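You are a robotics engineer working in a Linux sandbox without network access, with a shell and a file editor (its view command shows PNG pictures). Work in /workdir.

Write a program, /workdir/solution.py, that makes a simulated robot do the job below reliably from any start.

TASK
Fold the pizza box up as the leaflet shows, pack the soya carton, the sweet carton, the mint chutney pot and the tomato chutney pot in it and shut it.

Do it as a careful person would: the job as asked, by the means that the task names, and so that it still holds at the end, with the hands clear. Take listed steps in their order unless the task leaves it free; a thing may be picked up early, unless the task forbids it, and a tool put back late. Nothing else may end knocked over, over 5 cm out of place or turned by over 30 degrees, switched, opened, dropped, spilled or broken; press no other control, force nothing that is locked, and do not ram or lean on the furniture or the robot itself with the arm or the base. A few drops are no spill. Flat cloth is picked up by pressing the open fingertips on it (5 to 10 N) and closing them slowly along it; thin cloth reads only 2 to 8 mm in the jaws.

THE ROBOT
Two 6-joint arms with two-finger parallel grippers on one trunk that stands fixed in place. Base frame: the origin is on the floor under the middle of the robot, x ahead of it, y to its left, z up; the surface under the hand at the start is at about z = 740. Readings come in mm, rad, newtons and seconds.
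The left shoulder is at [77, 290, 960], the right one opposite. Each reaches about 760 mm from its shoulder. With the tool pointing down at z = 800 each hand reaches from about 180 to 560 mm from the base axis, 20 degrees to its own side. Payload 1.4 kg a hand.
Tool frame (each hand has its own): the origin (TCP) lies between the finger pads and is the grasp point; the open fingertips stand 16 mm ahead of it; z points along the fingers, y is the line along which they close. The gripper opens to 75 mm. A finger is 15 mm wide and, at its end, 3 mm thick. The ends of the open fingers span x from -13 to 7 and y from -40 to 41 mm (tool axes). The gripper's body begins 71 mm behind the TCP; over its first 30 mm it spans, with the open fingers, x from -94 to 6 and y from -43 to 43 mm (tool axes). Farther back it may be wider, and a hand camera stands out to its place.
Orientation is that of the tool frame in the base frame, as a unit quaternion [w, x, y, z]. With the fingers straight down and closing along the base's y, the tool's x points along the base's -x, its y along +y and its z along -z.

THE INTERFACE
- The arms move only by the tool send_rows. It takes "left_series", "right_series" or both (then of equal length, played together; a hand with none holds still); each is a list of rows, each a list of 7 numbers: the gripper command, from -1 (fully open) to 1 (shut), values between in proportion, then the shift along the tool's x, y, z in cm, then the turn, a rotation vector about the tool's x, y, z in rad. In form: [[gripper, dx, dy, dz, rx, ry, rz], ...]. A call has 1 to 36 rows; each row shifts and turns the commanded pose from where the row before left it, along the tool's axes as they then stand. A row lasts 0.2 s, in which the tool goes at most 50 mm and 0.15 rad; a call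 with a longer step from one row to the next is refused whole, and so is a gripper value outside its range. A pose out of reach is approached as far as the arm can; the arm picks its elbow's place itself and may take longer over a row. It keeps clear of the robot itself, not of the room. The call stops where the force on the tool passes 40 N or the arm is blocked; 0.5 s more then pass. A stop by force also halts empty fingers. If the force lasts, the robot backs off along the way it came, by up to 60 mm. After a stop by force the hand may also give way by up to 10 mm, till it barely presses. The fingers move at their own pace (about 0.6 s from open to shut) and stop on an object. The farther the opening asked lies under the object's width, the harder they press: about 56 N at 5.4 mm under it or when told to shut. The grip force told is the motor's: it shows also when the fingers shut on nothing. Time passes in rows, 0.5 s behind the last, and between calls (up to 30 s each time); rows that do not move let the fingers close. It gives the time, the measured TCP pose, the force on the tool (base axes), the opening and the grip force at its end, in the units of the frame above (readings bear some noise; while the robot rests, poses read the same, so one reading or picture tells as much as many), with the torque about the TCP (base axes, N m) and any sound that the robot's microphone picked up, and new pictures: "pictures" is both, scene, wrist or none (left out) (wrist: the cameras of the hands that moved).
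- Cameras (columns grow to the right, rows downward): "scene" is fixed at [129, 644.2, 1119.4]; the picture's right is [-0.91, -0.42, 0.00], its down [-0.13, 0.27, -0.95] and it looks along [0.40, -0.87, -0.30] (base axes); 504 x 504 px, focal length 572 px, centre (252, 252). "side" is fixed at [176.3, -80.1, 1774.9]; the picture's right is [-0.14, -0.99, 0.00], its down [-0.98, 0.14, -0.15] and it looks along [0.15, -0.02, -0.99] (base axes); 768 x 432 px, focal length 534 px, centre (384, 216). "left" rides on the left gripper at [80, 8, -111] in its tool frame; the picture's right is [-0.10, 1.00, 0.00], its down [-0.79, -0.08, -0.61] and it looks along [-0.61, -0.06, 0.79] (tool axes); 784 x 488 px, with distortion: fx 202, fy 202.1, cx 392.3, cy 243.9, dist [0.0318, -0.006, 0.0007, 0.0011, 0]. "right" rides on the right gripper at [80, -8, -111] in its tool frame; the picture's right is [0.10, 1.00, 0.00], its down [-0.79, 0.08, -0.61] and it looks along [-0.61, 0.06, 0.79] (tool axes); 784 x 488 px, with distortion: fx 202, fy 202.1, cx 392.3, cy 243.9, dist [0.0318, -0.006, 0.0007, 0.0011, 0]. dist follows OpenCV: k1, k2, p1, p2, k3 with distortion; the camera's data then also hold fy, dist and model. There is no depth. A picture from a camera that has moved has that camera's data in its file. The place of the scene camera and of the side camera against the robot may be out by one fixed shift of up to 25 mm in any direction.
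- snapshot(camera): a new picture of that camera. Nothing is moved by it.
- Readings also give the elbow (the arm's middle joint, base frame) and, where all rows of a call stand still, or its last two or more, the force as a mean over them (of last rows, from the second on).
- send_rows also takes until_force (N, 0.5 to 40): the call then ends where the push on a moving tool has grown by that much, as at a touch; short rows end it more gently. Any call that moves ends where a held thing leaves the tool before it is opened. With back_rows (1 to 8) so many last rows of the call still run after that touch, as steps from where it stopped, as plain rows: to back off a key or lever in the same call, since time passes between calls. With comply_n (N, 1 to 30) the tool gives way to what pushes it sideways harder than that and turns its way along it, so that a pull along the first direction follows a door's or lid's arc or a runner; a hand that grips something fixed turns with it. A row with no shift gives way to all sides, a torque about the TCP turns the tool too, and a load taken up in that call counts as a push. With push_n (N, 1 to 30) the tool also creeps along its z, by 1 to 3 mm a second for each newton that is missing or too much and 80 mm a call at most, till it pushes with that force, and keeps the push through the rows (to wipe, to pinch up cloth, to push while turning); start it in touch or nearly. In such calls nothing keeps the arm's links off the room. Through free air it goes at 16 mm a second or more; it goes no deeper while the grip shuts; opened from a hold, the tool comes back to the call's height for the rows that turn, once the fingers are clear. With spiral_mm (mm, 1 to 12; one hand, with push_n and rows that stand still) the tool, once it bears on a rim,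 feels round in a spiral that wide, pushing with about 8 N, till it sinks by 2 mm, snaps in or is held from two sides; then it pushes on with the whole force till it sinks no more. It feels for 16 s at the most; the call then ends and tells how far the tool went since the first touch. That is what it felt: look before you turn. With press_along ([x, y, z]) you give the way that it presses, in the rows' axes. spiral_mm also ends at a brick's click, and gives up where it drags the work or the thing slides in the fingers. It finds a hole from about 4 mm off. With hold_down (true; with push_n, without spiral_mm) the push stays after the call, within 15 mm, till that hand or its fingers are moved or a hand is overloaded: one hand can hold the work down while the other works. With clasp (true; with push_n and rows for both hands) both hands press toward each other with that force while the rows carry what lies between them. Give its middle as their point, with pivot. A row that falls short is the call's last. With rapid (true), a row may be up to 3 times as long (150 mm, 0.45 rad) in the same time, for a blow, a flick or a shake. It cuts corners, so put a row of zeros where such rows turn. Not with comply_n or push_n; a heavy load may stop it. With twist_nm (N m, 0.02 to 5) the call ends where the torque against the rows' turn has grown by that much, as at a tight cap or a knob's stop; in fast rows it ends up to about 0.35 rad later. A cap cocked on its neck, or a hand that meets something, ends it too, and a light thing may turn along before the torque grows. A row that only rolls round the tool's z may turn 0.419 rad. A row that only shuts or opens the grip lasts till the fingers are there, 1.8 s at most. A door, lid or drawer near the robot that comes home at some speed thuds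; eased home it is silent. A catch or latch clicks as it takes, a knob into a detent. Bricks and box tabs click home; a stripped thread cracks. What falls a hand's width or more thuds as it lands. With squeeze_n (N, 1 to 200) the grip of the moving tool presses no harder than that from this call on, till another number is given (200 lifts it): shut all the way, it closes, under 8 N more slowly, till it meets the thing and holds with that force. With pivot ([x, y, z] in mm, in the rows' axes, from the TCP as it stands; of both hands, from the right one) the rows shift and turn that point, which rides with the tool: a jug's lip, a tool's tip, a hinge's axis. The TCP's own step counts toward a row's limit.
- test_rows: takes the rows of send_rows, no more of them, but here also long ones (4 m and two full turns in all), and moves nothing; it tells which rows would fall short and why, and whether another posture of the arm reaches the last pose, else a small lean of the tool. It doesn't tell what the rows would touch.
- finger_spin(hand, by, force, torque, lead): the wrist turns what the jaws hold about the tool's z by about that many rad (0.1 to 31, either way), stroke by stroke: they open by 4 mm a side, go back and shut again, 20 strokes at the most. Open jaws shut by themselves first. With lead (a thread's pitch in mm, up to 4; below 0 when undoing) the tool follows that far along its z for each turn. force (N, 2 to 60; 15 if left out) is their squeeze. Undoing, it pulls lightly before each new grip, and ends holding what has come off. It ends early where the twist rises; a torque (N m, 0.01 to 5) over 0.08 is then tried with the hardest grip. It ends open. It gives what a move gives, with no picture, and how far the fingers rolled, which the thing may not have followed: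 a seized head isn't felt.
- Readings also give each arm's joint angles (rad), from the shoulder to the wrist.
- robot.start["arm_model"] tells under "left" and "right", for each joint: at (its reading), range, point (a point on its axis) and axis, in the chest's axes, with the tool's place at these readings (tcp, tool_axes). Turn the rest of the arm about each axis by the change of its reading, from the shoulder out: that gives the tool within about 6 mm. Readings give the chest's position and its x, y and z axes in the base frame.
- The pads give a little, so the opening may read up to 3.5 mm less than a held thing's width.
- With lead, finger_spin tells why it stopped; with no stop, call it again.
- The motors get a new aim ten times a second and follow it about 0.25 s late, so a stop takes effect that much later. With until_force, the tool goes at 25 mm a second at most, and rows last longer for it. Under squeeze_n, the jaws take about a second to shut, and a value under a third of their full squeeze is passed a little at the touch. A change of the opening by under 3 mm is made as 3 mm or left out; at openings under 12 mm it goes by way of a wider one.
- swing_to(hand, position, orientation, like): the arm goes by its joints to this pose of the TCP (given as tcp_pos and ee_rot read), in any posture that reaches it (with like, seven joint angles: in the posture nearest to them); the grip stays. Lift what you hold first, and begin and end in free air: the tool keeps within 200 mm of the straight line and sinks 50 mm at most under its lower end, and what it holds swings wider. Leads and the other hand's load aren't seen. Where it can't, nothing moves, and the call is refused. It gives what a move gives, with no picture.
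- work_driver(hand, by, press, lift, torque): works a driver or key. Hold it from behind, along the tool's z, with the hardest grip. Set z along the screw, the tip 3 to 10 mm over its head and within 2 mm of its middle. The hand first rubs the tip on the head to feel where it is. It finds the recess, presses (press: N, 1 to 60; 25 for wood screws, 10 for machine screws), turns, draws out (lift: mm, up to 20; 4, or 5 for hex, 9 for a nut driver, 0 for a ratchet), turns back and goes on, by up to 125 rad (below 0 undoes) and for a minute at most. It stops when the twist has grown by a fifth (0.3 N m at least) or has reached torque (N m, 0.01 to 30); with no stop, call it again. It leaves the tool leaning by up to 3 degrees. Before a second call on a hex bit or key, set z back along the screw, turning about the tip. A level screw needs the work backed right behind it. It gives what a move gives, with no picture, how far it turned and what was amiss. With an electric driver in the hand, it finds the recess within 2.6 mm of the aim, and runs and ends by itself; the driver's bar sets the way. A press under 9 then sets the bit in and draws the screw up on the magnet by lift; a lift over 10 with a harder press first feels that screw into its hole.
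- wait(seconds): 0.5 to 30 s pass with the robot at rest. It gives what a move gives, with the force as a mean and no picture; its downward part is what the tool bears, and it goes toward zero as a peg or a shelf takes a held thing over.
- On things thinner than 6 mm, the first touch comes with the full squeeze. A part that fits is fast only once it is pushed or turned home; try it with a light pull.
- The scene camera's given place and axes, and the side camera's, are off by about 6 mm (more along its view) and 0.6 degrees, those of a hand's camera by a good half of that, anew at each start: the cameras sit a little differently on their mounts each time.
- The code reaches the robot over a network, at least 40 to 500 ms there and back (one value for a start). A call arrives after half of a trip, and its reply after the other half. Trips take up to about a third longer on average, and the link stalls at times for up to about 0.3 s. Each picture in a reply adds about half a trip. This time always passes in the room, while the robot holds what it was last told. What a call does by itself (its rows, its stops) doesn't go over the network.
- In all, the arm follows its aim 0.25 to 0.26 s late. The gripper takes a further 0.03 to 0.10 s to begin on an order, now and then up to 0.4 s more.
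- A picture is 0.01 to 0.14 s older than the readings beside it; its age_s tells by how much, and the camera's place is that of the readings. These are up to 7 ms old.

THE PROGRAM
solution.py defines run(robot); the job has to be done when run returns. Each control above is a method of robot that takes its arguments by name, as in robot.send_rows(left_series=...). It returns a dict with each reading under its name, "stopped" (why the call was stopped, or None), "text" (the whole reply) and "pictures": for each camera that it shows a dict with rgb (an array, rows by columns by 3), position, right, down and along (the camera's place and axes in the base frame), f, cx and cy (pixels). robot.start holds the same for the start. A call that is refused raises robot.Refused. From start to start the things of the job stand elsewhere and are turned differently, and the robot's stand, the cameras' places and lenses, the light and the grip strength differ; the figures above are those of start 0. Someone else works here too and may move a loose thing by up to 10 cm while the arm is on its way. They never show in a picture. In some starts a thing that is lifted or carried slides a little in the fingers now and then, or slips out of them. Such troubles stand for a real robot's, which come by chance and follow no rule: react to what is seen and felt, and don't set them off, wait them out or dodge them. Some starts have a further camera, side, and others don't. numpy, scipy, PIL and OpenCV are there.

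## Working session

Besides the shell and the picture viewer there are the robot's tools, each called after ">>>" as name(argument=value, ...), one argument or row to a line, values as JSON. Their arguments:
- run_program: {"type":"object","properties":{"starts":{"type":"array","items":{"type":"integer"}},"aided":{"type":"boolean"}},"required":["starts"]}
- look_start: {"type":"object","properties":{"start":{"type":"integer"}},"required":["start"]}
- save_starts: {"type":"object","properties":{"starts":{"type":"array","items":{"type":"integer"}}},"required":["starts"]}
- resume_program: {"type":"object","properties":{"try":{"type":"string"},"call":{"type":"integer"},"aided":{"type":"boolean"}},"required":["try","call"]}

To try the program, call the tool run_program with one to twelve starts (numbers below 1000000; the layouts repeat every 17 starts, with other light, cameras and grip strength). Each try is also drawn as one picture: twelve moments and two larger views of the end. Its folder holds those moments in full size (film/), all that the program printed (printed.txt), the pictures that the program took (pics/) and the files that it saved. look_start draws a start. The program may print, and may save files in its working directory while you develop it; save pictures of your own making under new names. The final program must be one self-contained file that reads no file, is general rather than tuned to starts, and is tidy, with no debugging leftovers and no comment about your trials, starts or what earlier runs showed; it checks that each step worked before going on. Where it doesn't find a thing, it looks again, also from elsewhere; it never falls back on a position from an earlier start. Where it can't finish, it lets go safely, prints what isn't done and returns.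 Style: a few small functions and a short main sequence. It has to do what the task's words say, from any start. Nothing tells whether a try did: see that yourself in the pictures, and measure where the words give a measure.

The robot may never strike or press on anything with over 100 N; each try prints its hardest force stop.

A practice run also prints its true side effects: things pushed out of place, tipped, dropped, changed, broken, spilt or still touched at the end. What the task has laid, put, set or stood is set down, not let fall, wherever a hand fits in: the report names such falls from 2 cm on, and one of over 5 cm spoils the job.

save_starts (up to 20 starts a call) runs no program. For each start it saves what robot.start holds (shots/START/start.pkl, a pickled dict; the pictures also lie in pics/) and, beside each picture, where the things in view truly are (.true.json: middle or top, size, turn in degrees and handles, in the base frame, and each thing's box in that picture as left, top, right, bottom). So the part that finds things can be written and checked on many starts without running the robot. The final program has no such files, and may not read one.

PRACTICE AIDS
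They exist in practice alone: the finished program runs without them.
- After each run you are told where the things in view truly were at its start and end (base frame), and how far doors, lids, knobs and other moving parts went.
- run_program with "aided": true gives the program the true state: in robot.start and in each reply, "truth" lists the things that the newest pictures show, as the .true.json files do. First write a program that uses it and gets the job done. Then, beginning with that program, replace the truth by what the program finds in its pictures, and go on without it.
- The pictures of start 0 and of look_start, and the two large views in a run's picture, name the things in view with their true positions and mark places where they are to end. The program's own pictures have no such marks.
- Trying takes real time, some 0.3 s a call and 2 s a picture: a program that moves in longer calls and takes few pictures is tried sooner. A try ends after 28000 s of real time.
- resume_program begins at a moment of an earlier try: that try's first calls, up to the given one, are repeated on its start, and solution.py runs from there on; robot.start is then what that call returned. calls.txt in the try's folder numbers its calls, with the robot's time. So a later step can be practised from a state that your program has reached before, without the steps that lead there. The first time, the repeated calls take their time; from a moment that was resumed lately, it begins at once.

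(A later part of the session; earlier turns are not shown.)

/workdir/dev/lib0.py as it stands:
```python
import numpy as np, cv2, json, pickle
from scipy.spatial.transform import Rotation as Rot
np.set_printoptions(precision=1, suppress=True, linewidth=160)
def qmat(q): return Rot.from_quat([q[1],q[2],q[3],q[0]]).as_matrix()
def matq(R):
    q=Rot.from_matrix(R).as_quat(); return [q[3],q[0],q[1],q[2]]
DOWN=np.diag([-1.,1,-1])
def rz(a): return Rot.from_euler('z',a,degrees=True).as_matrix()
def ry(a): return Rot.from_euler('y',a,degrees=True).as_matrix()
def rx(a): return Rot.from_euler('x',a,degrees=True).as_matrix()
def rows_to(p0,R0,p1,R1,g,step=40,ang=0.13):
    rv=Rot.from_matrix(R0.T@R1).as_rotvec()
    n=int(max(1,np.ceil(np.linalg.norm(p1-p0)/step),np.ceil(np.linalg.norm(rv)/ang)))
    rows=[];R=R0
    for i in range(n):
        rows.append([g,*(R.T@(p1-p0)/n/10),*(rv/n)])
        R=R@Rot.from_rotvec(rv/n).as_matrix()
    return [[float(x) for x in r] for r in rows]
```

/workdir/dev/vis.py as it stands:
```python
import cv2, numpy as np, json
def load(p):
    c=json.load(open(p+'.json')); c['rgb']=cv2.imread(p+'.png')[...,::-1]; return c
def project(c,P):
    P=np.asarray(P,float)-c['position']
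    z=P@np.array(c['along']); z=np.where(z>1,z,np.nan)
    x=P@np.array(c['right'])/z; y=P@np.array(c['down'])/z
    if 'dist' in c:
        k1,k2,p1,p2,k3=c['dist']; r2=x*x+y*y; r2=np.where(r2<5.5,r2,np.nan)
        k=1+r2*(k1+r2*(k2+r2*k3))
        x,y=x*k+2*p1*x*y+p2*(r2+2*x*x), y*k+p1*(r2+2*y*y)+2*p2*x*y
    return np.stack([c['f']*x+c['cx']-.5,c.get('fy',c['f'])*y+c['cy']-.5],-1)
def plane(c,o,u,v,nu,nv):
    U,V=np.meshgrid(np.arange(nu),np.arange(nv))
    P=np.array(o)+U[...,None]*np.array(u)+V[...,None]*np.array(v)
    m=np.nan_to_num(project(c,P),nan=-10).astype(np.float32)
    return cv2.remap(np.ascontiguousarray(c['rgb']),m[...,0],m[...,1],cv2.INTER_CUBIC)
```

View /workdir/tmp/a.png

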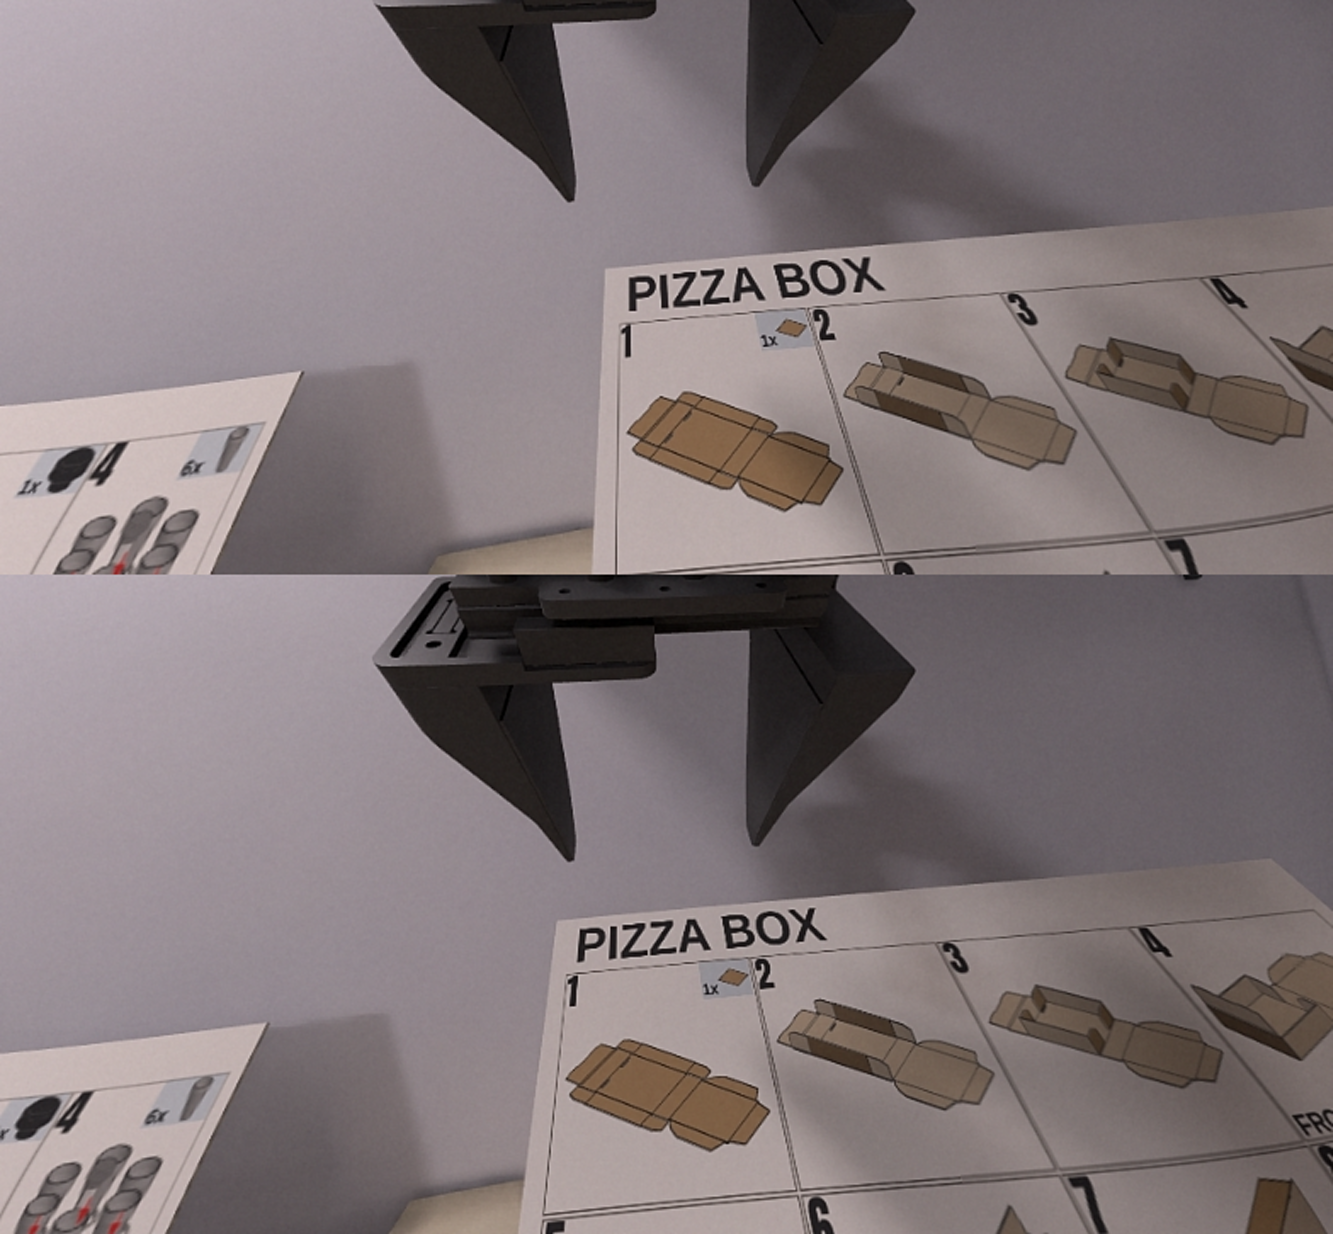

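```bash
cd /workdir; cat > tmp/a.py <<'EOF'
import sys; sys.path.insert(0,'dev')
from vis import *
import pickle
np.set_printoptions(precision=1,suppress=True)
th={}
for f in ('truth1','truth2','truth3'):
    for t in pickle.load(open(f'runs/002_start0/{f}.pkl','rb')): th[t['name']]=t
a=np.radians(-157); X=np.array([np.cos(a),np.sin(a),0]);Y=np.array([-np.sin(a),np.cos(a),0]);R=np.array([X,Y,[0,0,1]])
o=np.array([365.3,-181.8,740])
for n,t in th.items():
    if 'pivot' in t: print(n,'c',R@(t['centre']-o),'piv',R@(t['pivot']-o),'ax',R@t['axis'],[R@(h-o) for h in t.get('handles',[])])
s=0.4
ims=[]
for p in ('022_side','014_right','016_right','017_right'):
    c=load('runs/003_start0/pics/'+p)
    im=plane(c,o+[0,0,3]-Y*220-X*150,Y*s,X*s,int(620/s),int(300/s))
    ims.append(im)
cv2.imwrite('tmp/a.png',np.vstack([ims[0],ims[2]])[...,::-1])
EOF
python3 tmp/a.py
```

```text
pizza box right lid wing c [102.5 230.5   3. ] piv [ 82.9 227.9   2. ] ax [-0. -1. -0.] [array([117.4, 242.6,   3. ])]
pizza box left front ear c [-112.4 -117.2    2. ] piv [-112.9  -87.6    2. ] ax [-1.  0.  0.] [array([-102.5, -139.9,    2. ])]
pizza box right back ear c [112.4 115.5   2. ] piv [112.3  87.2   1. ] ax [ 1. -0.  0.] [array([107.4, 137.1,   2. ])]
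pizza box inner wall c [  -1.4 -173.     1. ] piv [  -0.7 -148.3    1. ] ax [-1.  0.  0.] [array([  -0.8, -189.5,    1. ])]
pizza box lid c [  0.5 228.1   2. ] piv [  0.5 141.2   2. ] ax [ 1. -0.  0.] []
pizza box wall top c [  -0.5 -145.2    1. ] piv [  -1.1 -141.6    1. ] ax [-1.  0.  0.] []
pizza box front wall c [  -0.4 -116.9    1. ] piv [ -0.6 -91.9   2. ] ax [-1.  0.  0.] []
pizza box lid flap c [  1.4 335.3   3. ] piv [  1.4 314.7   3. ] ax [ 1. -0.  0.] [array([  1.5, 348.3,   4. ])]
pizza box back wall c [  0.7 116.1   2. ] piv [ 0.  91.5  1. ] ax [ 1. -0.  0.] []
pizza box right side c [112.   -0.6   1. ] piv [86.  -0.4  1. ] ax [-0. -1.  0.] []
pizza box left back ear c [-110.9  116.8    1. ] piv [-111.8   89.     1. ] ax [ 1. -0.  0.] [array([-100.6,  138.5,    1. ])]
pizza box left side c [-111.3    0.7    2. ] piv [-86.6   0.    1. ] ax [0. 1. 0.] []
pizza box left lid wing c [-100.1  231.7    3. ] piv [-80.7 228.9   2. ] ax [0. 1. 0.] [array([-114.7,  243.4,    3. ])]
pizza box right front ear c [ 110.8 -118.5    2. ] piv [111.6 -88.4   1. ] ax [-1.  0.  0.] [array([ 106.8, -140.7,    2. ])]
```

View /workdir/tmp/a.png

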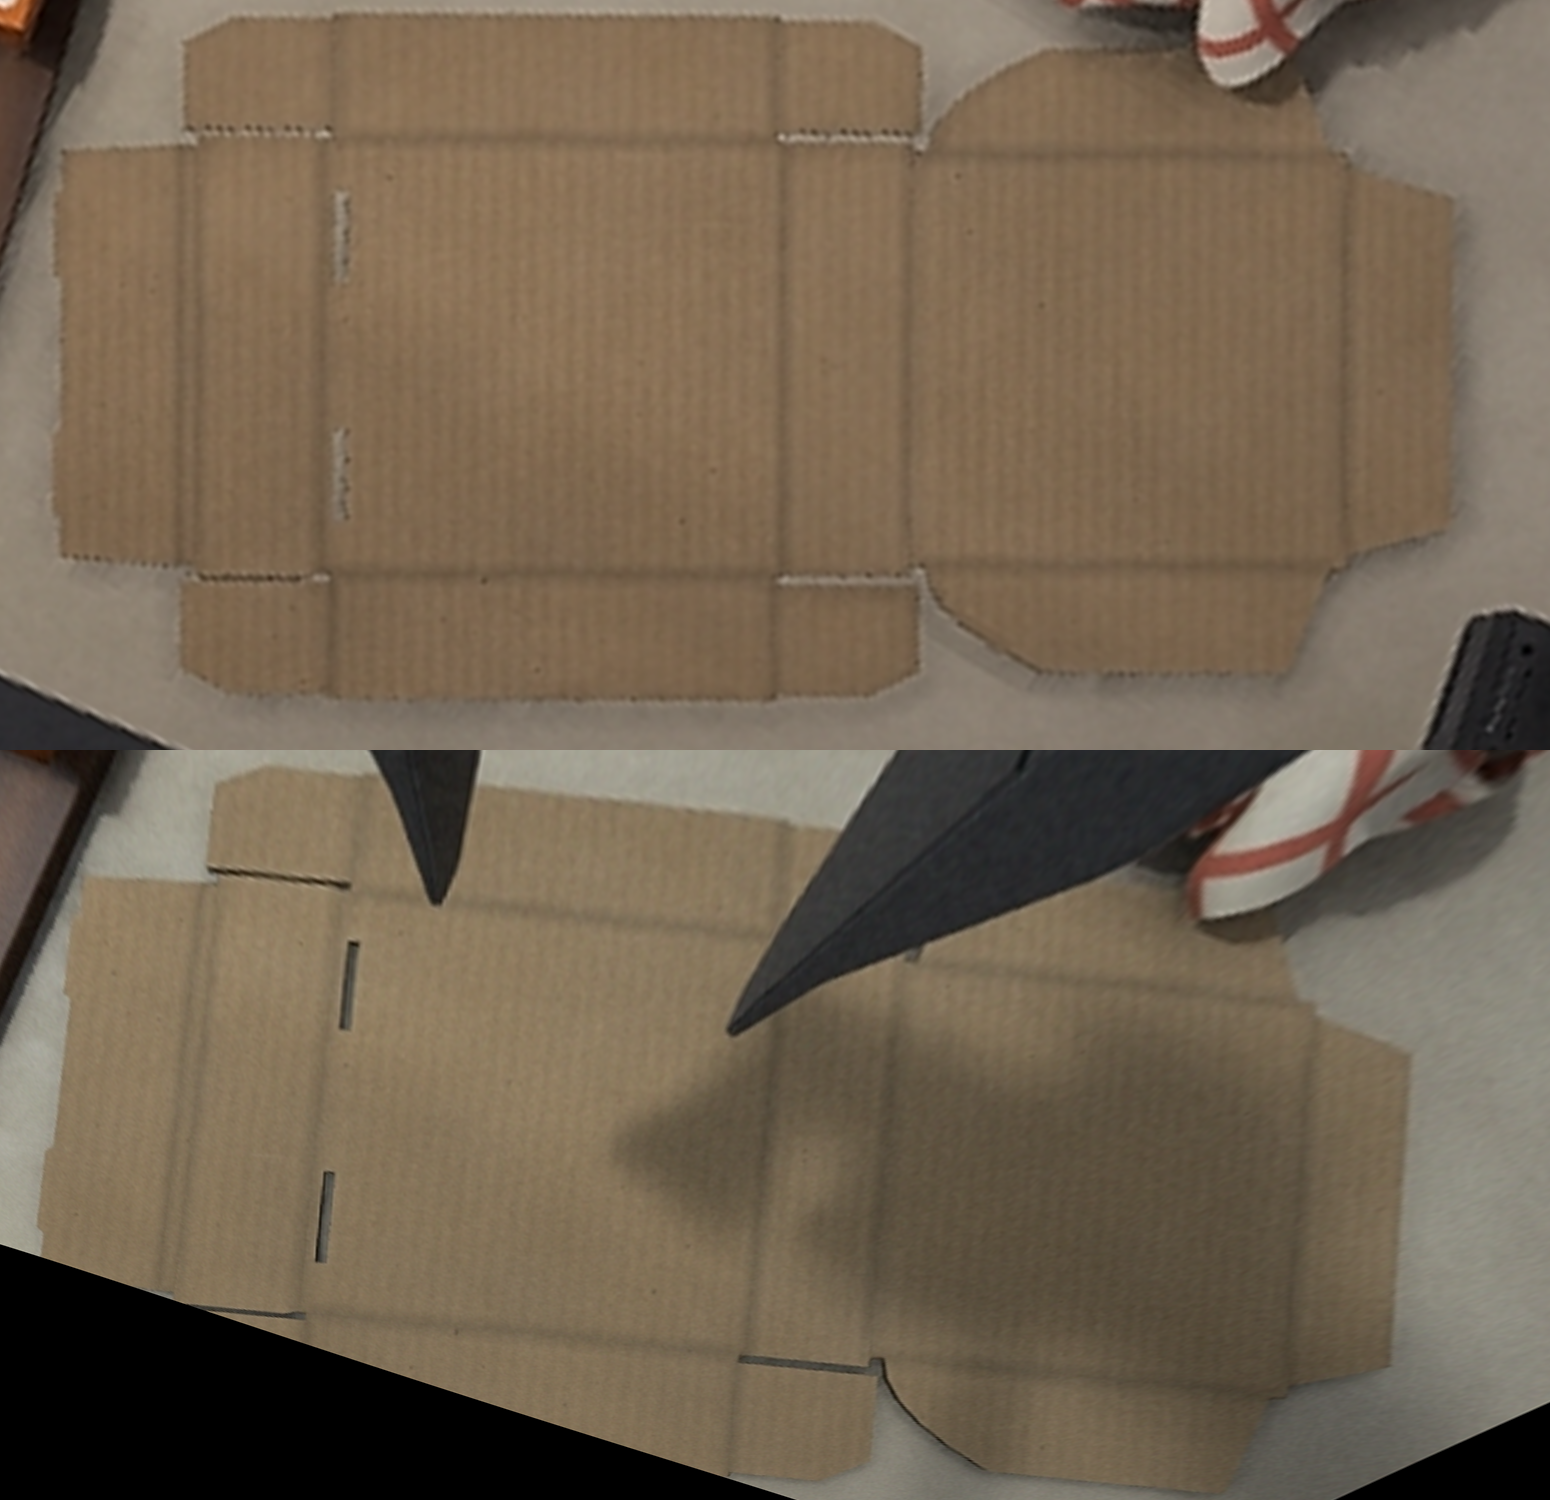

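```bash
cd /workdir; cat > tmp/a.py <<'EOF'
import sys; sys.path.insert(0,'dev')
from vis import *
import pickle
ims=[]
s=3.0
for k in range(17):
    c=load(f'shots/{k}/pics/000_side')
    im=plane(c,[900,600,741],[0,-s,0],[-s,0,0],int(1400/s),int(900/s))[...,::-1].copy()
    im=np.clip(im*(110/np.median(im[im>0])),0,255).astype(np.uint8)
    px=lambda x,y:(int((600-y)/s),int((900-x)/s))
    for y in (300,-300):
        cv2.circle(im,px(60,y),3,(0,0,255),-1); cv2.circle(im,px(60,y),int(500/s),(0,255,255),1)
    for x in range(0,900,200): cv2.line(im,px(x,600),px(x,570),(255,0,0),1)
    cv2.putText(im,str(k),(10,30),0,1,(0,0,255),2)
    ims.append(im)
ims+= [np.zeros_like(ims[0])]*3
cv2.imwrite('tmp/a.png',np.vstack([np.hstack(ims[r*4:r*4+4]) for r in range(5)])[:1500])
from scipy.spatial.transform import Rotation as Rot
np.set_printoptions(precision=2,suppress=True)
for k in (0,5):
  d=pickle.load(open(f'shots/{k}/start.pkl','rb'))
  for h in ('left','right'):
    m=d['arm_model'][h]
    P=np.array(m['point']+[m['tcp']]);A=np.array(m['axis']);T=np.array(m['tool_axes']).T
    for j in (6,5,4,3,1,0):
        R=Rot.from_rotvec(-m['at'][j]*A[j]).as_matrix()
        P[j+1:]=(P[j+1:]-P[j])@R.T+P[j];A[j+1:]=A[j+1:]@R.T;T=R@T
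    print(h,P.tolist().__repr__()[:0],P,A,T,sep='\n') if k==0 else print(P[-1])
EOF
python3 tmp/a.py
```

```text
left

[[ 60.   300.   -40.9 ]
 [ 79.97 299.94   0.  ]
 [ 79.97 299.94   0.  ]
 [ 79.99 299.96 263.97]
 [ 19.98 299.93 509.06]
 [-19.45 299.92 583.1 ]
 [ 20.04 264.65 583.09]
 [ 64.04 133.67 583.17]]
[[ 0.  0. -1.]
 [-0.  1.  0.]
 [ 0.  0.  0.]
 [-0.  1. -0.]
 [-0.  1.  0.]
 [-1. -0.  0.]
 [-0.  1.  0.]]
[[ 1.  0.  0.]
 [ 0. -0. -1.]
 [-0.  1. -0.]]
right

[[  60.   -300.    -40.9 ]
 [  79.94 -300.01    0.  ]
 [  79.94 -300.01    0.  ]
 [  79.96 -300.01  264.03]
 [  19.88 -299.99  509.07]
 [ -19.62 -300.01  583.05]
 [  19.94 -264.71  583.03]
 [  63.92 -133.7   583.06]]
[[ 0.  0.  1.]
 [ 0.  1.  0.]
 [ 0.  0.  0.]
 [ 0.  1.  0.]
 [ 0.  1. -0.]
 [ 1. -0.  0.]
 [ 0.  1. -0.]]
[[ 1.  0.  0.]
 [-0. -0.  1.]
 [ 0. -1. -0.]]
[ 63.96 133.71 582.83]
[  63.97 -133.78  582.93]
```

View /workdir/tmp/a.png

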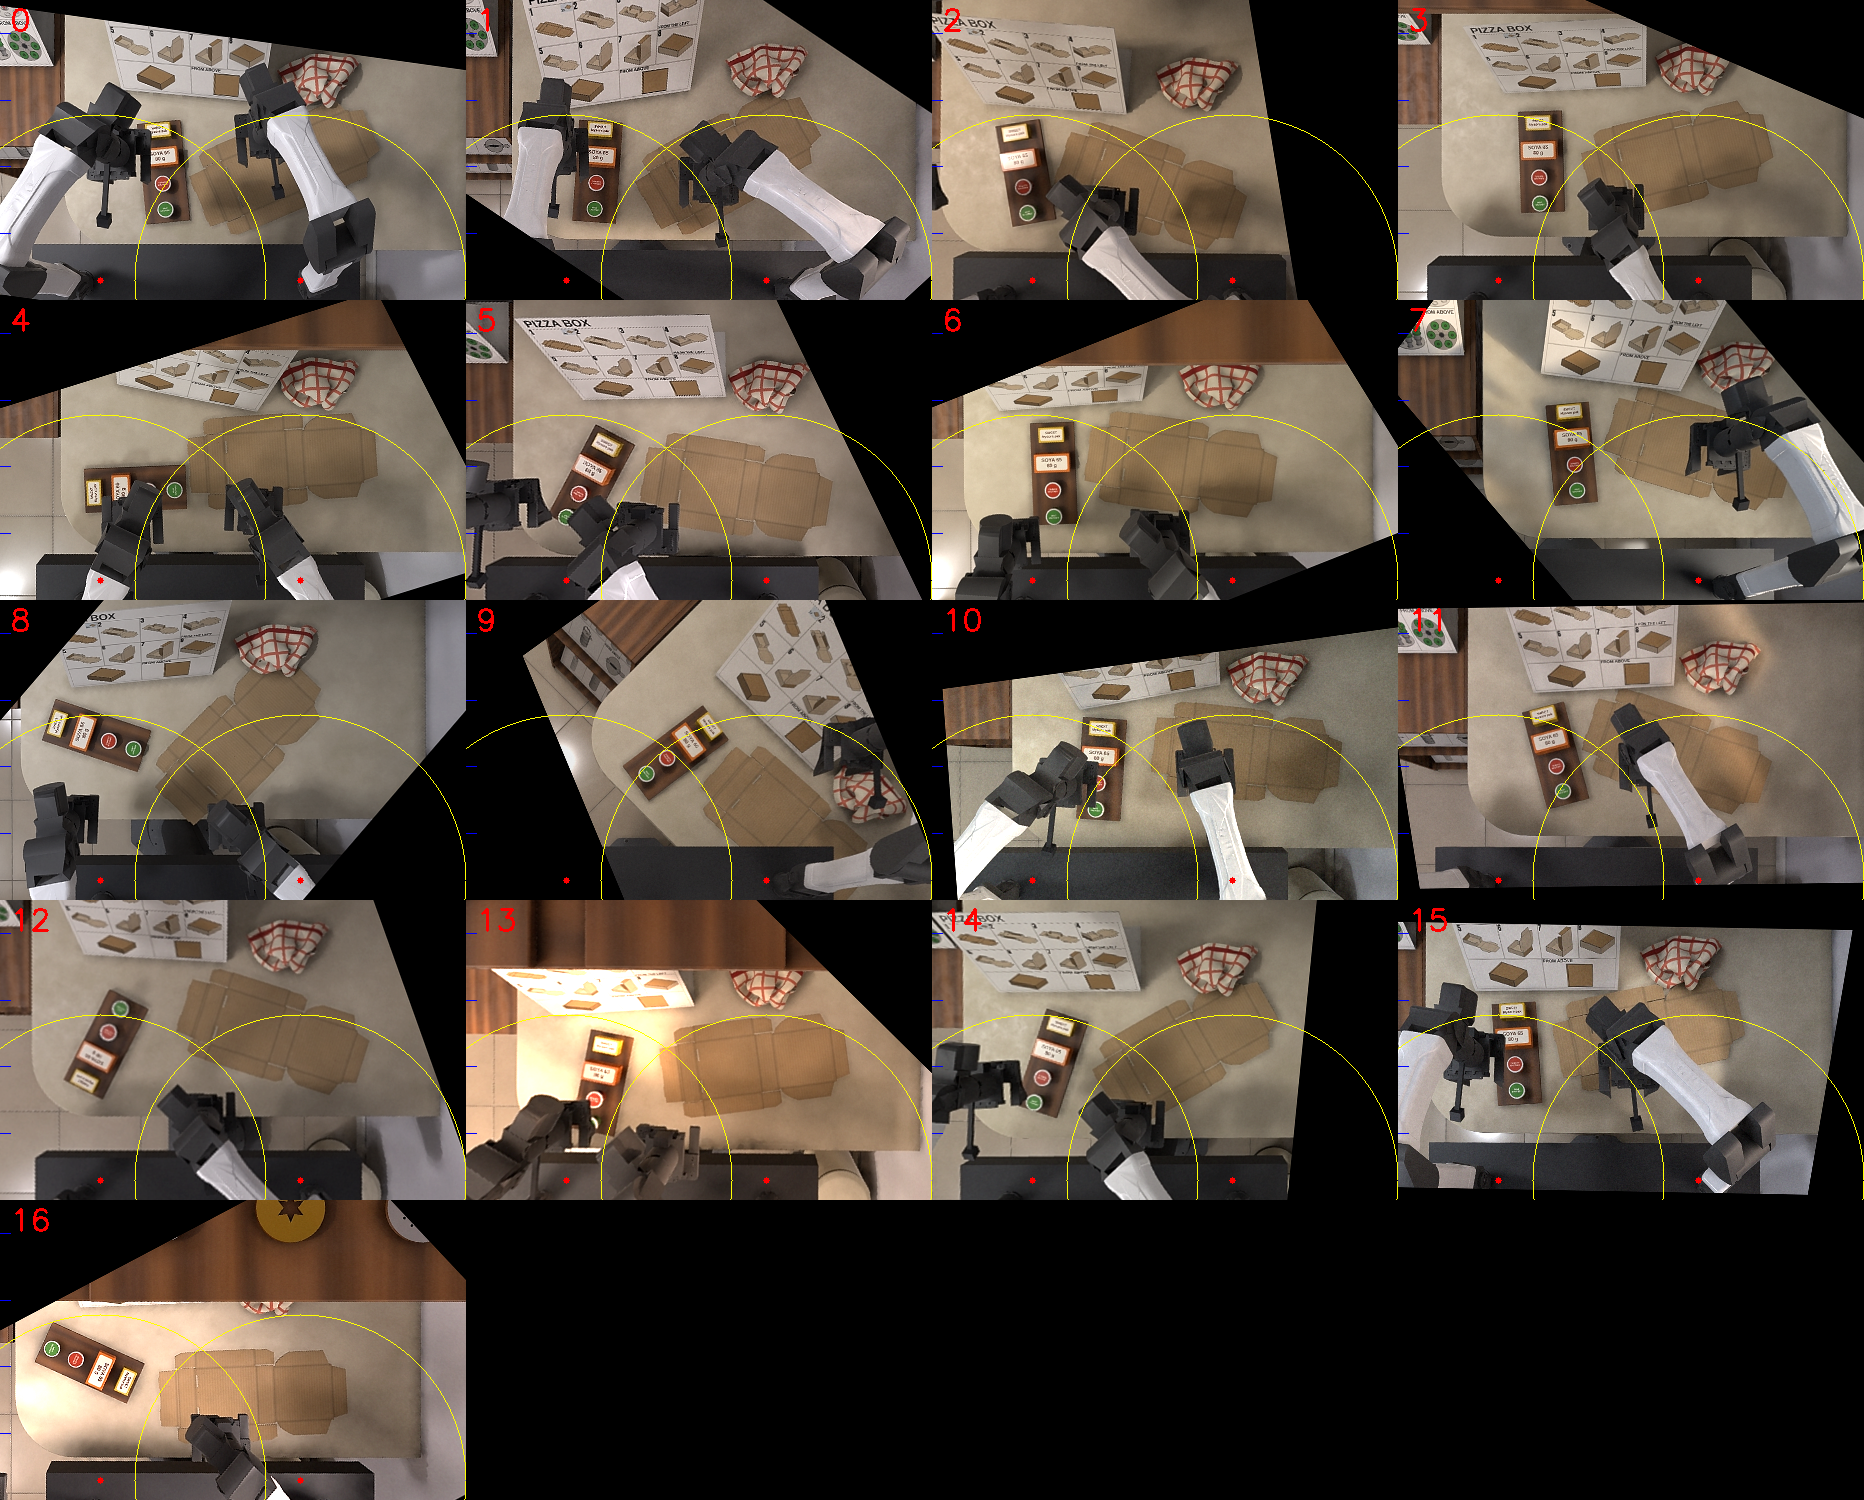

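```bash
cd /workdir; cat > dev/kin.py <<'EOF'
SIDE = {'left': 1.0, 'right': -1.0}
LIMITS = np.array([[-2.58, 3.02], [-1.53, 2.05], [0.30, 3.05], [-1.535, 1.535], [0.04, 3.10], [-2.059, 2.059]])
def ik(hand, p, R):
    """Joint angles for a TCP pose and the least margin (rad) to a joint limit; the margin is negative out of reach."""
    s = SIDE[hand]
    w = p - R @ [44.0, 0.0, 166.3] - [60.0, 300.0 * s, 960.0]
    az = np.arctan2(w[1], w[0])
    x, _, z = (rz(-np.degrees(az)) @ R).T
    pitch = np.pi + np.arctan2(-z[0], -z[2])
    q5 = np.pi / 2 + s * np.arcsin(np.clip(z[1], -1, 1))
    axis5 = np.array([np.cos(pitch), 0.0, -np.sin(pitch)])
    q6 = s * np.arctan2(np.cross(axis5, x) @ -z, axis5 @ x)
    a = np.hypot(w[0], w[1]) - 20.0 - 74.0 * np.sin(pitch)
    b = w[2] - 74.0 * np.cos(pitch)
    d = np.hypot(a, b)
    c = (d * d - 264.0 ** 2 - 252.3 ** 2) / (2 * 264.0 * 252.3)
    bend = np.arccos(np.clip(c, -1, 1))
    q1 = np.arctan2(a, b) - np.arctan2(252.3 * np.sin(bend), 264.0 + 252.3 * np.cos(bend))
    q3 = bend + 0.2402
    q = np.array([-s * az, q1, q3, pitch - q1 - q3, q5, q6])
    margin = min((q - LIMITS[:, 0]).min(), (LIMITS[:, 1] - q).min())
    return q, (margin if c < 1 else min(margin, (516.3 - d) / 100))
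EOF
cat > tmp/a.py <<'EOF'
exec(open('dev/lib0.py').read()); exec(open('dev/kin.py').read())
np.set_printoptions(precision=3)
for k in (0,7):
  d=pickle.load(open(f'shots/{k}/start.pkl','rb'))
  for h in SIDE: print(ik(h,np.array(d[h+'_tcp_pos']),qmat(d[h+'_ee_rot'])),d[h+'_joint angles'])
print(ik('left',np.array([498.6, 136.9, 965.6]),qmat([0.301, -0.001, 0.953, -0.007])),[0.4, 0.387, 0.0, 1.485, 0.689, 1.784, 0.337])
for p,R in (([690,200,1040],ry(-55)@DOWN),([690,110,1040],ry(-55)@DOWN),([690,20,1040],ry(-55)@DOWN),([690,-60,1040],ry(-55)@DOWN)): print(ik('left',np.array(p),R))
EOF
python3 tmp/a.py; cat runs/003_start0/calls.txt | head -12
```

```text
(array([0.51 , 0.231, 1.427, 1.493, 1.579, 0.508]), np.float64(0.042153420820380205)) [0.51, 0.232, 0.0, 1.426, 1.492, 1.58, 0.508]
(array([0.369, 0.36 , 1.506, 1.272, 1.563, 0.365]), np.float64(0.2627055900665254)) [0.37, 0.361, 0.0, 1.504, 1.274, 1.564, 0.367]
(array([-0.535,  0.433,  1.402,  1.297,  1.581, -0.529]), np.float64(0.2383875328096725)) [-0.536, 0.433, 0.0, 1.401, 1.297, 1.581, -0.531]
(array([0.321, 0.282, 1.533, 1.326, 1.58 , 0.317]), np.float64(0.20927848791208636)) [0.321, 0.283, 0.0, 1.532, 1.326, 1.58, 0.318]
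(array([0.401, 0.386, 1.486, 0.691, 1.785, 0.339]), np.float64(0.8440009274338096)) [0.4, 0.387, 0.0, 1.485, 0.689, 1.784, 0.337]
(array([0.19 , 0.999, 0.355, 0.837, 1.726, 0.11 ]), np.float64(0.05457534784148288))
(array([0.351, 1.076, 0.24 , 0.896, 1.856, 0.207]), np.float64(-0.2170181198632349))
(array([0.495, 1.105, 0.24 , 0.898, 1.97 , 0.3  ]), np.float64(-0.5664103507310517))
(array([0.606, 1.134, 0.24 , 0.903, 2.057, 0.379]), np.float64(-0.9662906055440215))
1 2.4 s send_rows
2 4.6 s send_rows
3 6.4 s send_rows
4 7.3 s send_rows
5 8.2 s send_rows
6 9.0 s send_rows
7 10.2 s send_rows
8 11.3 s send_rows
9 12.6 s send_rows
10 13.8 s send_rows
11 16.6 s send_rows
12 19.6 s send_rows
```

```bash
cd /workdir; cat > dev/e1.py <<'EOF'
def run(robot):
    s=robot.start
    cur={h:(np.array(s[h+'_tcp_pos']),qmat(s[h+'_ee_rot'])) for h in('left','right')}
    log=[]
    def mv(h,p,R,g=-1,pics='none'):
        rows=rows_to(*cur[h],np.array(p,float),R,g)+[[g,0,0,0,0,0,0]]*3
        r=robot.send_rows(**{h+'_series':rows},pictures=pics)
        cur[h]=(np.array(p,float),R)
        print(h,p,ik(h,np.array(p),R)[1],'->',np.array(r[h+'_tcp_pos'])-p, np.degrees(Rot.from_matrix(qmat(r[h+'_ee_rot'])@R.T).as_rotvec()),r[h+'_force'],r['stopped'],r['t'])
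        log.append({k:v for k,v in r.items() if k!='pictures'})
        return r
    mv('right',[250,-480,1000],DOWN)
    mv('left',[270,380,960],rz(25)@ry(-5)@DOWN,pics='scene')
    mv('left',[270,380,960],rz(-65)@DOWN,pics='both')
    mv('left',[270,380,960],rz(-65)@DOWN,g=1,pics='both')
    mv('left',[300,380,1000],DOWN)
    mv('left',[500,140,1000],ry(-45)@DOWN)
    for y in (160,60,-20):
        r=mv('left',[610,y,900],rz(-15)@ry(-65)@DOWN,pics='wrist')
    r=mv('left',[630,0,960],rz(-20)@ry(-65)@DOWN,pics='wrist')
    pickle.dump(log,open('log.pkl','wb'))
EOF
cat dev/lib0.py dev/kin.py dev/e1.py > solution.py
```

```text
(no output)
```

>>> run_program(
  starts=[0],
)

```text
start 0: the program ran to its end; ended at 25 s after 10 calls; force stops 0; side effects: none; picture: runs/004_start0/film.png
truly, at the start (base frame, mm): pizza box middle [365.0, -182.0, 741.0], turned -157.0 degrees; soya carton middle [414.0, 111.0, 764.0], turned -84.0 degrees; pizza box inside top [366.0, -183.0, 743.0], turned -157.0 degrees; sweet carton middle [493.0, 119.0, 760.0], turned -84.0 degrees; mint chutney pot middle [262.0, 96.0, 763.0], turned -84.0 degrees; tomato chutney pot middle [337.0, 103.0, 763.0], turned -84.0 degrees; pizza box front wall middle [320.0, -74.0, 741.0], turned to -0.0 degrees (shut 90.0, open 0.0); pizza box right side middle [262.0, -225.0, 741.0], turned to 0.0 degrees (shut 90.0, open 0.0); pizza box left side middle [468.0, -139.0, 742.0], turned to -0.0 degrees (shut 90.0, open 0.0); pizza box wall top middle [309.0, -48.0, 741.0], turned to 0.0 degrees (shut 90.0, open 0.0); pizza box back wall middle [410.0, -289.0, 742.0], turned to 0.3 degrees (shut 90.0, open 0.0); pizza box right front ear middle [217.0, -116.0, 742.0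], turned to 0.0 degrees (shut 90.0, open 0.0); pizza box left front ear middle [423.0, -30.0, 742.0], turned to -0.0 degrees (shut 90.0, open 0.0); pizza box inner wall middle [299.0, -22.0, 741.0], turned to 0.0 degrees (shut 90.0, open 0.0); pizza box right back ear middle [307.0, -332.0, 742.0], turned to 0.0 degrees (shut 90.0, open 0.0); pizza box left back ear middle [513.0, -246.0, 741.0], turned to 0.0 degrees (shut 90.0, open 0.0)
truly, at the end (base frame, mm): pizza box middle [365.0, -182.0, 741.0], turned -157.0 degrees; soya carton middle [414.0, 111.0, 764.0], turned -84.0 degrees; pizza box inside top [366.0, -183.0, 743.0], turned -157.0 degrees; sweet carton middle [493.0, 119.0, 760.0], turned -84.0 degrees; mint chutney pot middle [262.0, 96.0, 763.0], turned -84.0 degrees; tomato chutney pot middle [337.0, 103.0, 763.0], turned -84.0 degrees; pizza box leaflet middle [699.0, 15.0, 873.0], turned -95.0 degrees; pizza box right lid wing middle [361.0, -434.0, 743.0], turned to -0.0 degrees (shut 90.0, open 0.0); pizza box left front ear middle [423.0, -30.0, 742.0], turned to -0.0 degrees (shut 90.0, open 0.0); pizza box left side middle [468.0, -139.0, 742.0], turned to -0.0 degrees (shut 90.0, open 0.0); pizza box right back ear middle [307.0, -332.0, 742.0], turned to 0.0 degrees (shut 90.0, open 0.0); pizza box left back ear middle [513.0, -246.0, 741.0], turned to 0.0 degrees (shut 90.0, open 0.0); snack board middle [377.0, 107.0, 744.0], turned -84.0 degrees; pizza box lid middle [454.0, -392.0, 742.0], turned to 0.2 degrees (shut 90.0, open 0.0); pizza box lid flap middle [495.0, -491.0, 743.0], turned to -0.0 degrees (shut 90.0, open 0.0); pizza box back wall middle [410.0, -289.0, 742.0], turned to 0.3 degrees (shut 90.0, open 0.0)
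truly, parts that move: pizza box front wall turns from 90 (shut) to 0 (open) degrees: -0 at the start, -0 to -0 on the way, -0 at the end; pizza box right side turns from 90 (shut) to 0 (open) degrees: 0 at the start, 0 to 0 on the way, 0 at the end; pizza box left side turns from 90 (shut) to 0 (open) degrees: -0 at the start, -0 to -0 on the way, -0 at the end; pizza box wall top turns from 90 (shut) to 0 (open) degrees: 0 at the start, 0 to 0 on the way, 0 at the end; pizza box back wall turns from 90 (shut) to 0 (open) degrees: 0.3 at the start, 0.3 to 0.3 on the way, 0.3 at the end; pizza box right front ear turns from 90 (shut) to 0 (open) degrees: 0 at the start, 0 to 0 on the way, 0 at the end; pizza box left front ear turns from 90 (shut) to 0 (open) degrees: -0 at the start, -0 to -0 on the way, -0 at the end; pizza box inner wall turns from 90 (shut) to 0 (open) degrees: 0 at the start, 0 to 0 on the way, 0 at the end
right [250, -480, 1000] 0.13558311270258594 -> [-3.6  2.2 -0.1] [-0.5  0.  -0.5] [-1.5, 2.6, -1.7] None 3.0
left [270, 380, 960] 0.3696041883053558 -> [2.8 0.2 2.5] [ 0.7 -0.4  0.1] [-0.4, -0.4, 1.4] None 5.6
left [270, 380, 960] 0.2867402451846479 -> [3.4 1.  0. ] [-0.2 -0.5  0.6] [2.7, 0.7, 0.7] None 9.5
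left [270, 380, 960] 0.2867402451846479 -> [ 2.5  0.6 -0.3] [-0.2 -0.4  0.5] [1.2, 1.7, 0.2] None 11.4
left [300, 380, 1000] 0.135643464684992 -> [-0.6 -0.7 -1.5] [-0.1 -0.2 -0.9] [-1.9, -0.6, -0.8] None 14.5
left [500, 140, 1000] 0.9914908528771105 -> [-1.3  1.   0.4] [-0.1  0.6 -0.4] [-2.3, 2.7, -1.7] None 17.3
left [610, 160, 900] 1.1317082413948907 -> [ 2.4 -4.   7.7] [-0.4 -0.7  0.3] [0.3, -0.9, 1.0] None 19.3
left [610, 60, 900] 1.2196145207119637 -> [-1.2 -0.5  3.3] [-0.4 -0.7 -0.6] [-3.4, 1.8, 0.5] None 21.2
left [610, -20, 900] 1.1019748975296397 -> [-2.6 -1.4  1.7] [-0.3 -0.6 -0.7] [-3.7, 2.8, 0.4] None 22.9
left [630, 0, 960] 0.9685190393831682 -> [ -1.1  -2.5 -19.4] [0.6 0.9 0.5] [-0.4, 0.4, -1.0] None 24.5
```

```bash
cd /workdir; ls runs/004_start0/pics/*.png | xargs -n1 basename | tr '\n' ' '; python3 -c "
import cv2,numpy as np,glob
fs=sorted(glob.glob('runs/004_start0/pics/*_scene.png'))[1:]
g=lambda im:(255*(im/255.)**0.6).astype(np.uint8)
a=np.hstack([g(cv2.imread(f)[:440]) for f in fs])
fs=sorted(glob.glob('runs/004_start0/pics/*_left.png'))[-4:]
b=np.hstack([cv2.imread(f)[::-1,::-1][200:,:756] for f in (fs[0],fs[2])])
cv2.imwrite('tmp/a.png',np.vstack([a,b]))"
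```

```text
000_left.png 000_right.png 000_scene.png 000_side.png 002_scene.png 003_left.png 003_scene.png 004_left.png 004_scene.png 008_left.png 009_left.png 010_left.png 012_left.png 
```

View /workdir/tmp/a.png

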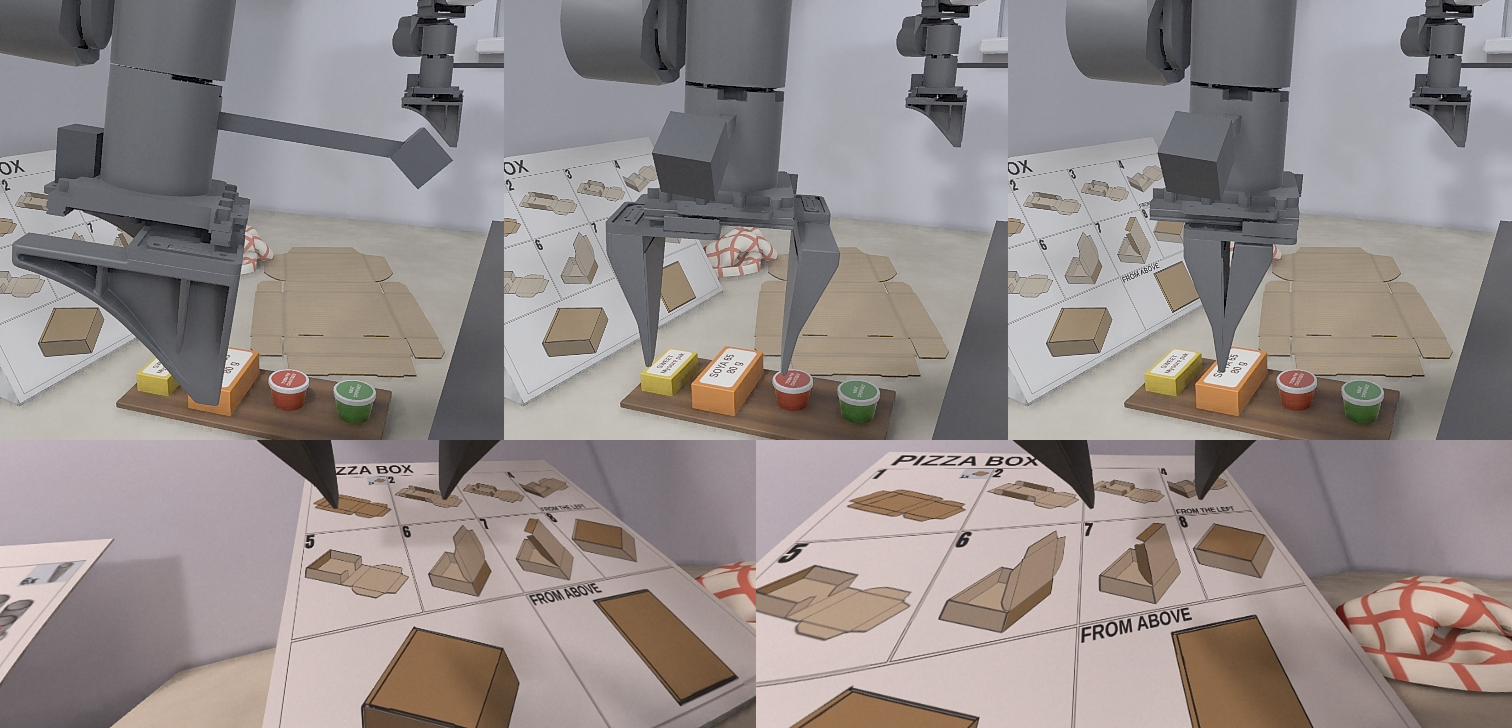

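```bash
cd /workdir; cat > dev/x.py <<'EOF'
TIP=np.array([0,0,16.])
class X:
    def __init__(s,robot):
        s.robot=robot; s.r=robot.start; s.th={}
        s.cmd={h:[np.array(s.r[h+'_tcp_pos']),qmat(s.r[h+'_ee_rot']),-1 if s.r[h+'_gripper_width']>70 else 1] for h in SIDE}
        s.note(s.r)
    def note(s,r):
        s.r=r
        for t in r.get('truth') or []: s.th[t['name'].replace('pizza box ','')]=t
    def box(s):
        t=s.th['pizza box']; s.o=np.array([*t['centre'][:2],740.]); s.B=rz(t['yaw']); return s.o,s.B
    def W(s,*p): return s.o+s.B@np.array(p,float)
    def pose(s,h): return np.array(s.r[h+'_tcp_pos']),qmat(s.r[h+'_ee_rot'])
    def sync(s,h): s.cmd[h][:2]=s.pose(h)
    def rows(s,h,path,step,ang):
        p,R,g=s.cmd[h]; out=[]
        for w in path:
            p1,R1,g=np.array(w[0],float),w[1],(w[2] if len(w)>2 else g)
            m=ik(h,p1,R1)[1]
            if m<0: print('  !! unreachable',h,p1,ik(h,p1,R1))
            out+=rows_to(p,R,p1,R1,g,step,ang); p,R=p1,R1
        s.cmd[h]=[p,R,g]
        return out
    def go(s,h,path,step=40,ang=.13,still=0,tag='',**kw):
        rows=s.rows(h,path,step,ang); rows+=[[s.cmd[h][2],0,0,0,0,0,0]]*still
        for i in range(0,len(rows),36):
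            k=dict(kw)
            if i+36<len(rows): k.pop('pictures',None)
            s.note(s.robot.send_rows(**{h+'_series':rows[i:i+36]},**k))
        s.show(h,tag)
        if s.r['stopped']: s.sync(h)
        return s.r
    def show(s,h,tag=''):
        p,R=s.pose(h)
        print(f"{tag:8s}{h[0]} t={s.r['t']:.1f} tip",s.B.T@(p+R@TIP-s.o),'err',s.B.T@(p-s.cmd[h][0]),'F',s.B.T@s.r[h+'_force'],'w',s.r[h+'_gripper_width'],s.r['stopped'] or '',s.r.get('sound') or '')
    def ang(s,cam=None):
        if cam: s.note(s.robot.snapshot(camera=cam))
        T={t['name'].replace('pizza box ',''):t for t in s.r.get('truth') or []}
        ab=lambda n:''.join(w[0] for w in n.split())
        b=T.get('pizza box')
        print('    ',' '.join(f"{ab(n)}={t['now']:.0f}" for n,t in T.items() if 'now' in t), (s.B.T@(b['centre']-s.o),b['yaw'],b['tilt']) if b else '')
    def T(s,yaw,tx=0,ty=0):
        """tool down, its x at box azimuth yaw; then the tips lean to box +X by tx and to box +Y by ty"""
        return s.B@ry(-tx)@rx(ty)@rz(yaw)@np.diag([1.,-1,-1])
    def at(s,p,R,g=None,off=(0,0,16)):
        q=s.W(*p)-R@np.array(off,float)
        return (q,R) if g is None else (q,R,g)
EOF
cat > dev/e1.py <<'EOF'
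def run(robot):
    x=X(robot); x.box()
    print(robot.test_rows(left_series=[[-1,0,0,5,0,0,0],[-1,-100,0,5,0,0,0]]))
    R=x.T(0,0,20)
    x.go('right',[(x.cmd['right'][0]+[0,-200,0],DOWN)])
    x.go('left',[x.at((0,-40,150),R,1),x.at((0,-40,30),R)],still=2)
    x.go('left',[x.at((0,-40,-20),R)],step=4,until_force=5); print(x.r['text'], x.r.keys())
    x.go('left',[],still=3)
    for i in range(5):
        x.go('left',[(x.cmd['left'][0]+[0,0,-3],R)],still=2,tag='down3')
    x.ang('left')
    for i in range(7):
        x.go('left',[(x.cmd['left'][0]+[0,0,3],R)],still=2,tag='up3')
    x.go('left',[],still=8,push_n=10,hold_down=True,tag='hold'); print(x.r['text'])
    x.note(robot.wait(seconds=2)); x.show('left')
    x.go('left',[(x.cmd['left'][0]+[0,0,40],R)],still=2,tag='up40')
    for i in range(6):
        x.go('left',[(x.cmd['left'][0]+x.B@[2,0,0],R)],tag='x2')
    for i in range(6):
        x.go('left',[(x.cmd['left'][0]+x.B@[-2,0,0],R)],tag='x-2')
    x.ang()
EOF
cat dev/lib0.py dev/kin.py dev/x.py dev/e1.py > solution.py
```

```text
(no output)
```

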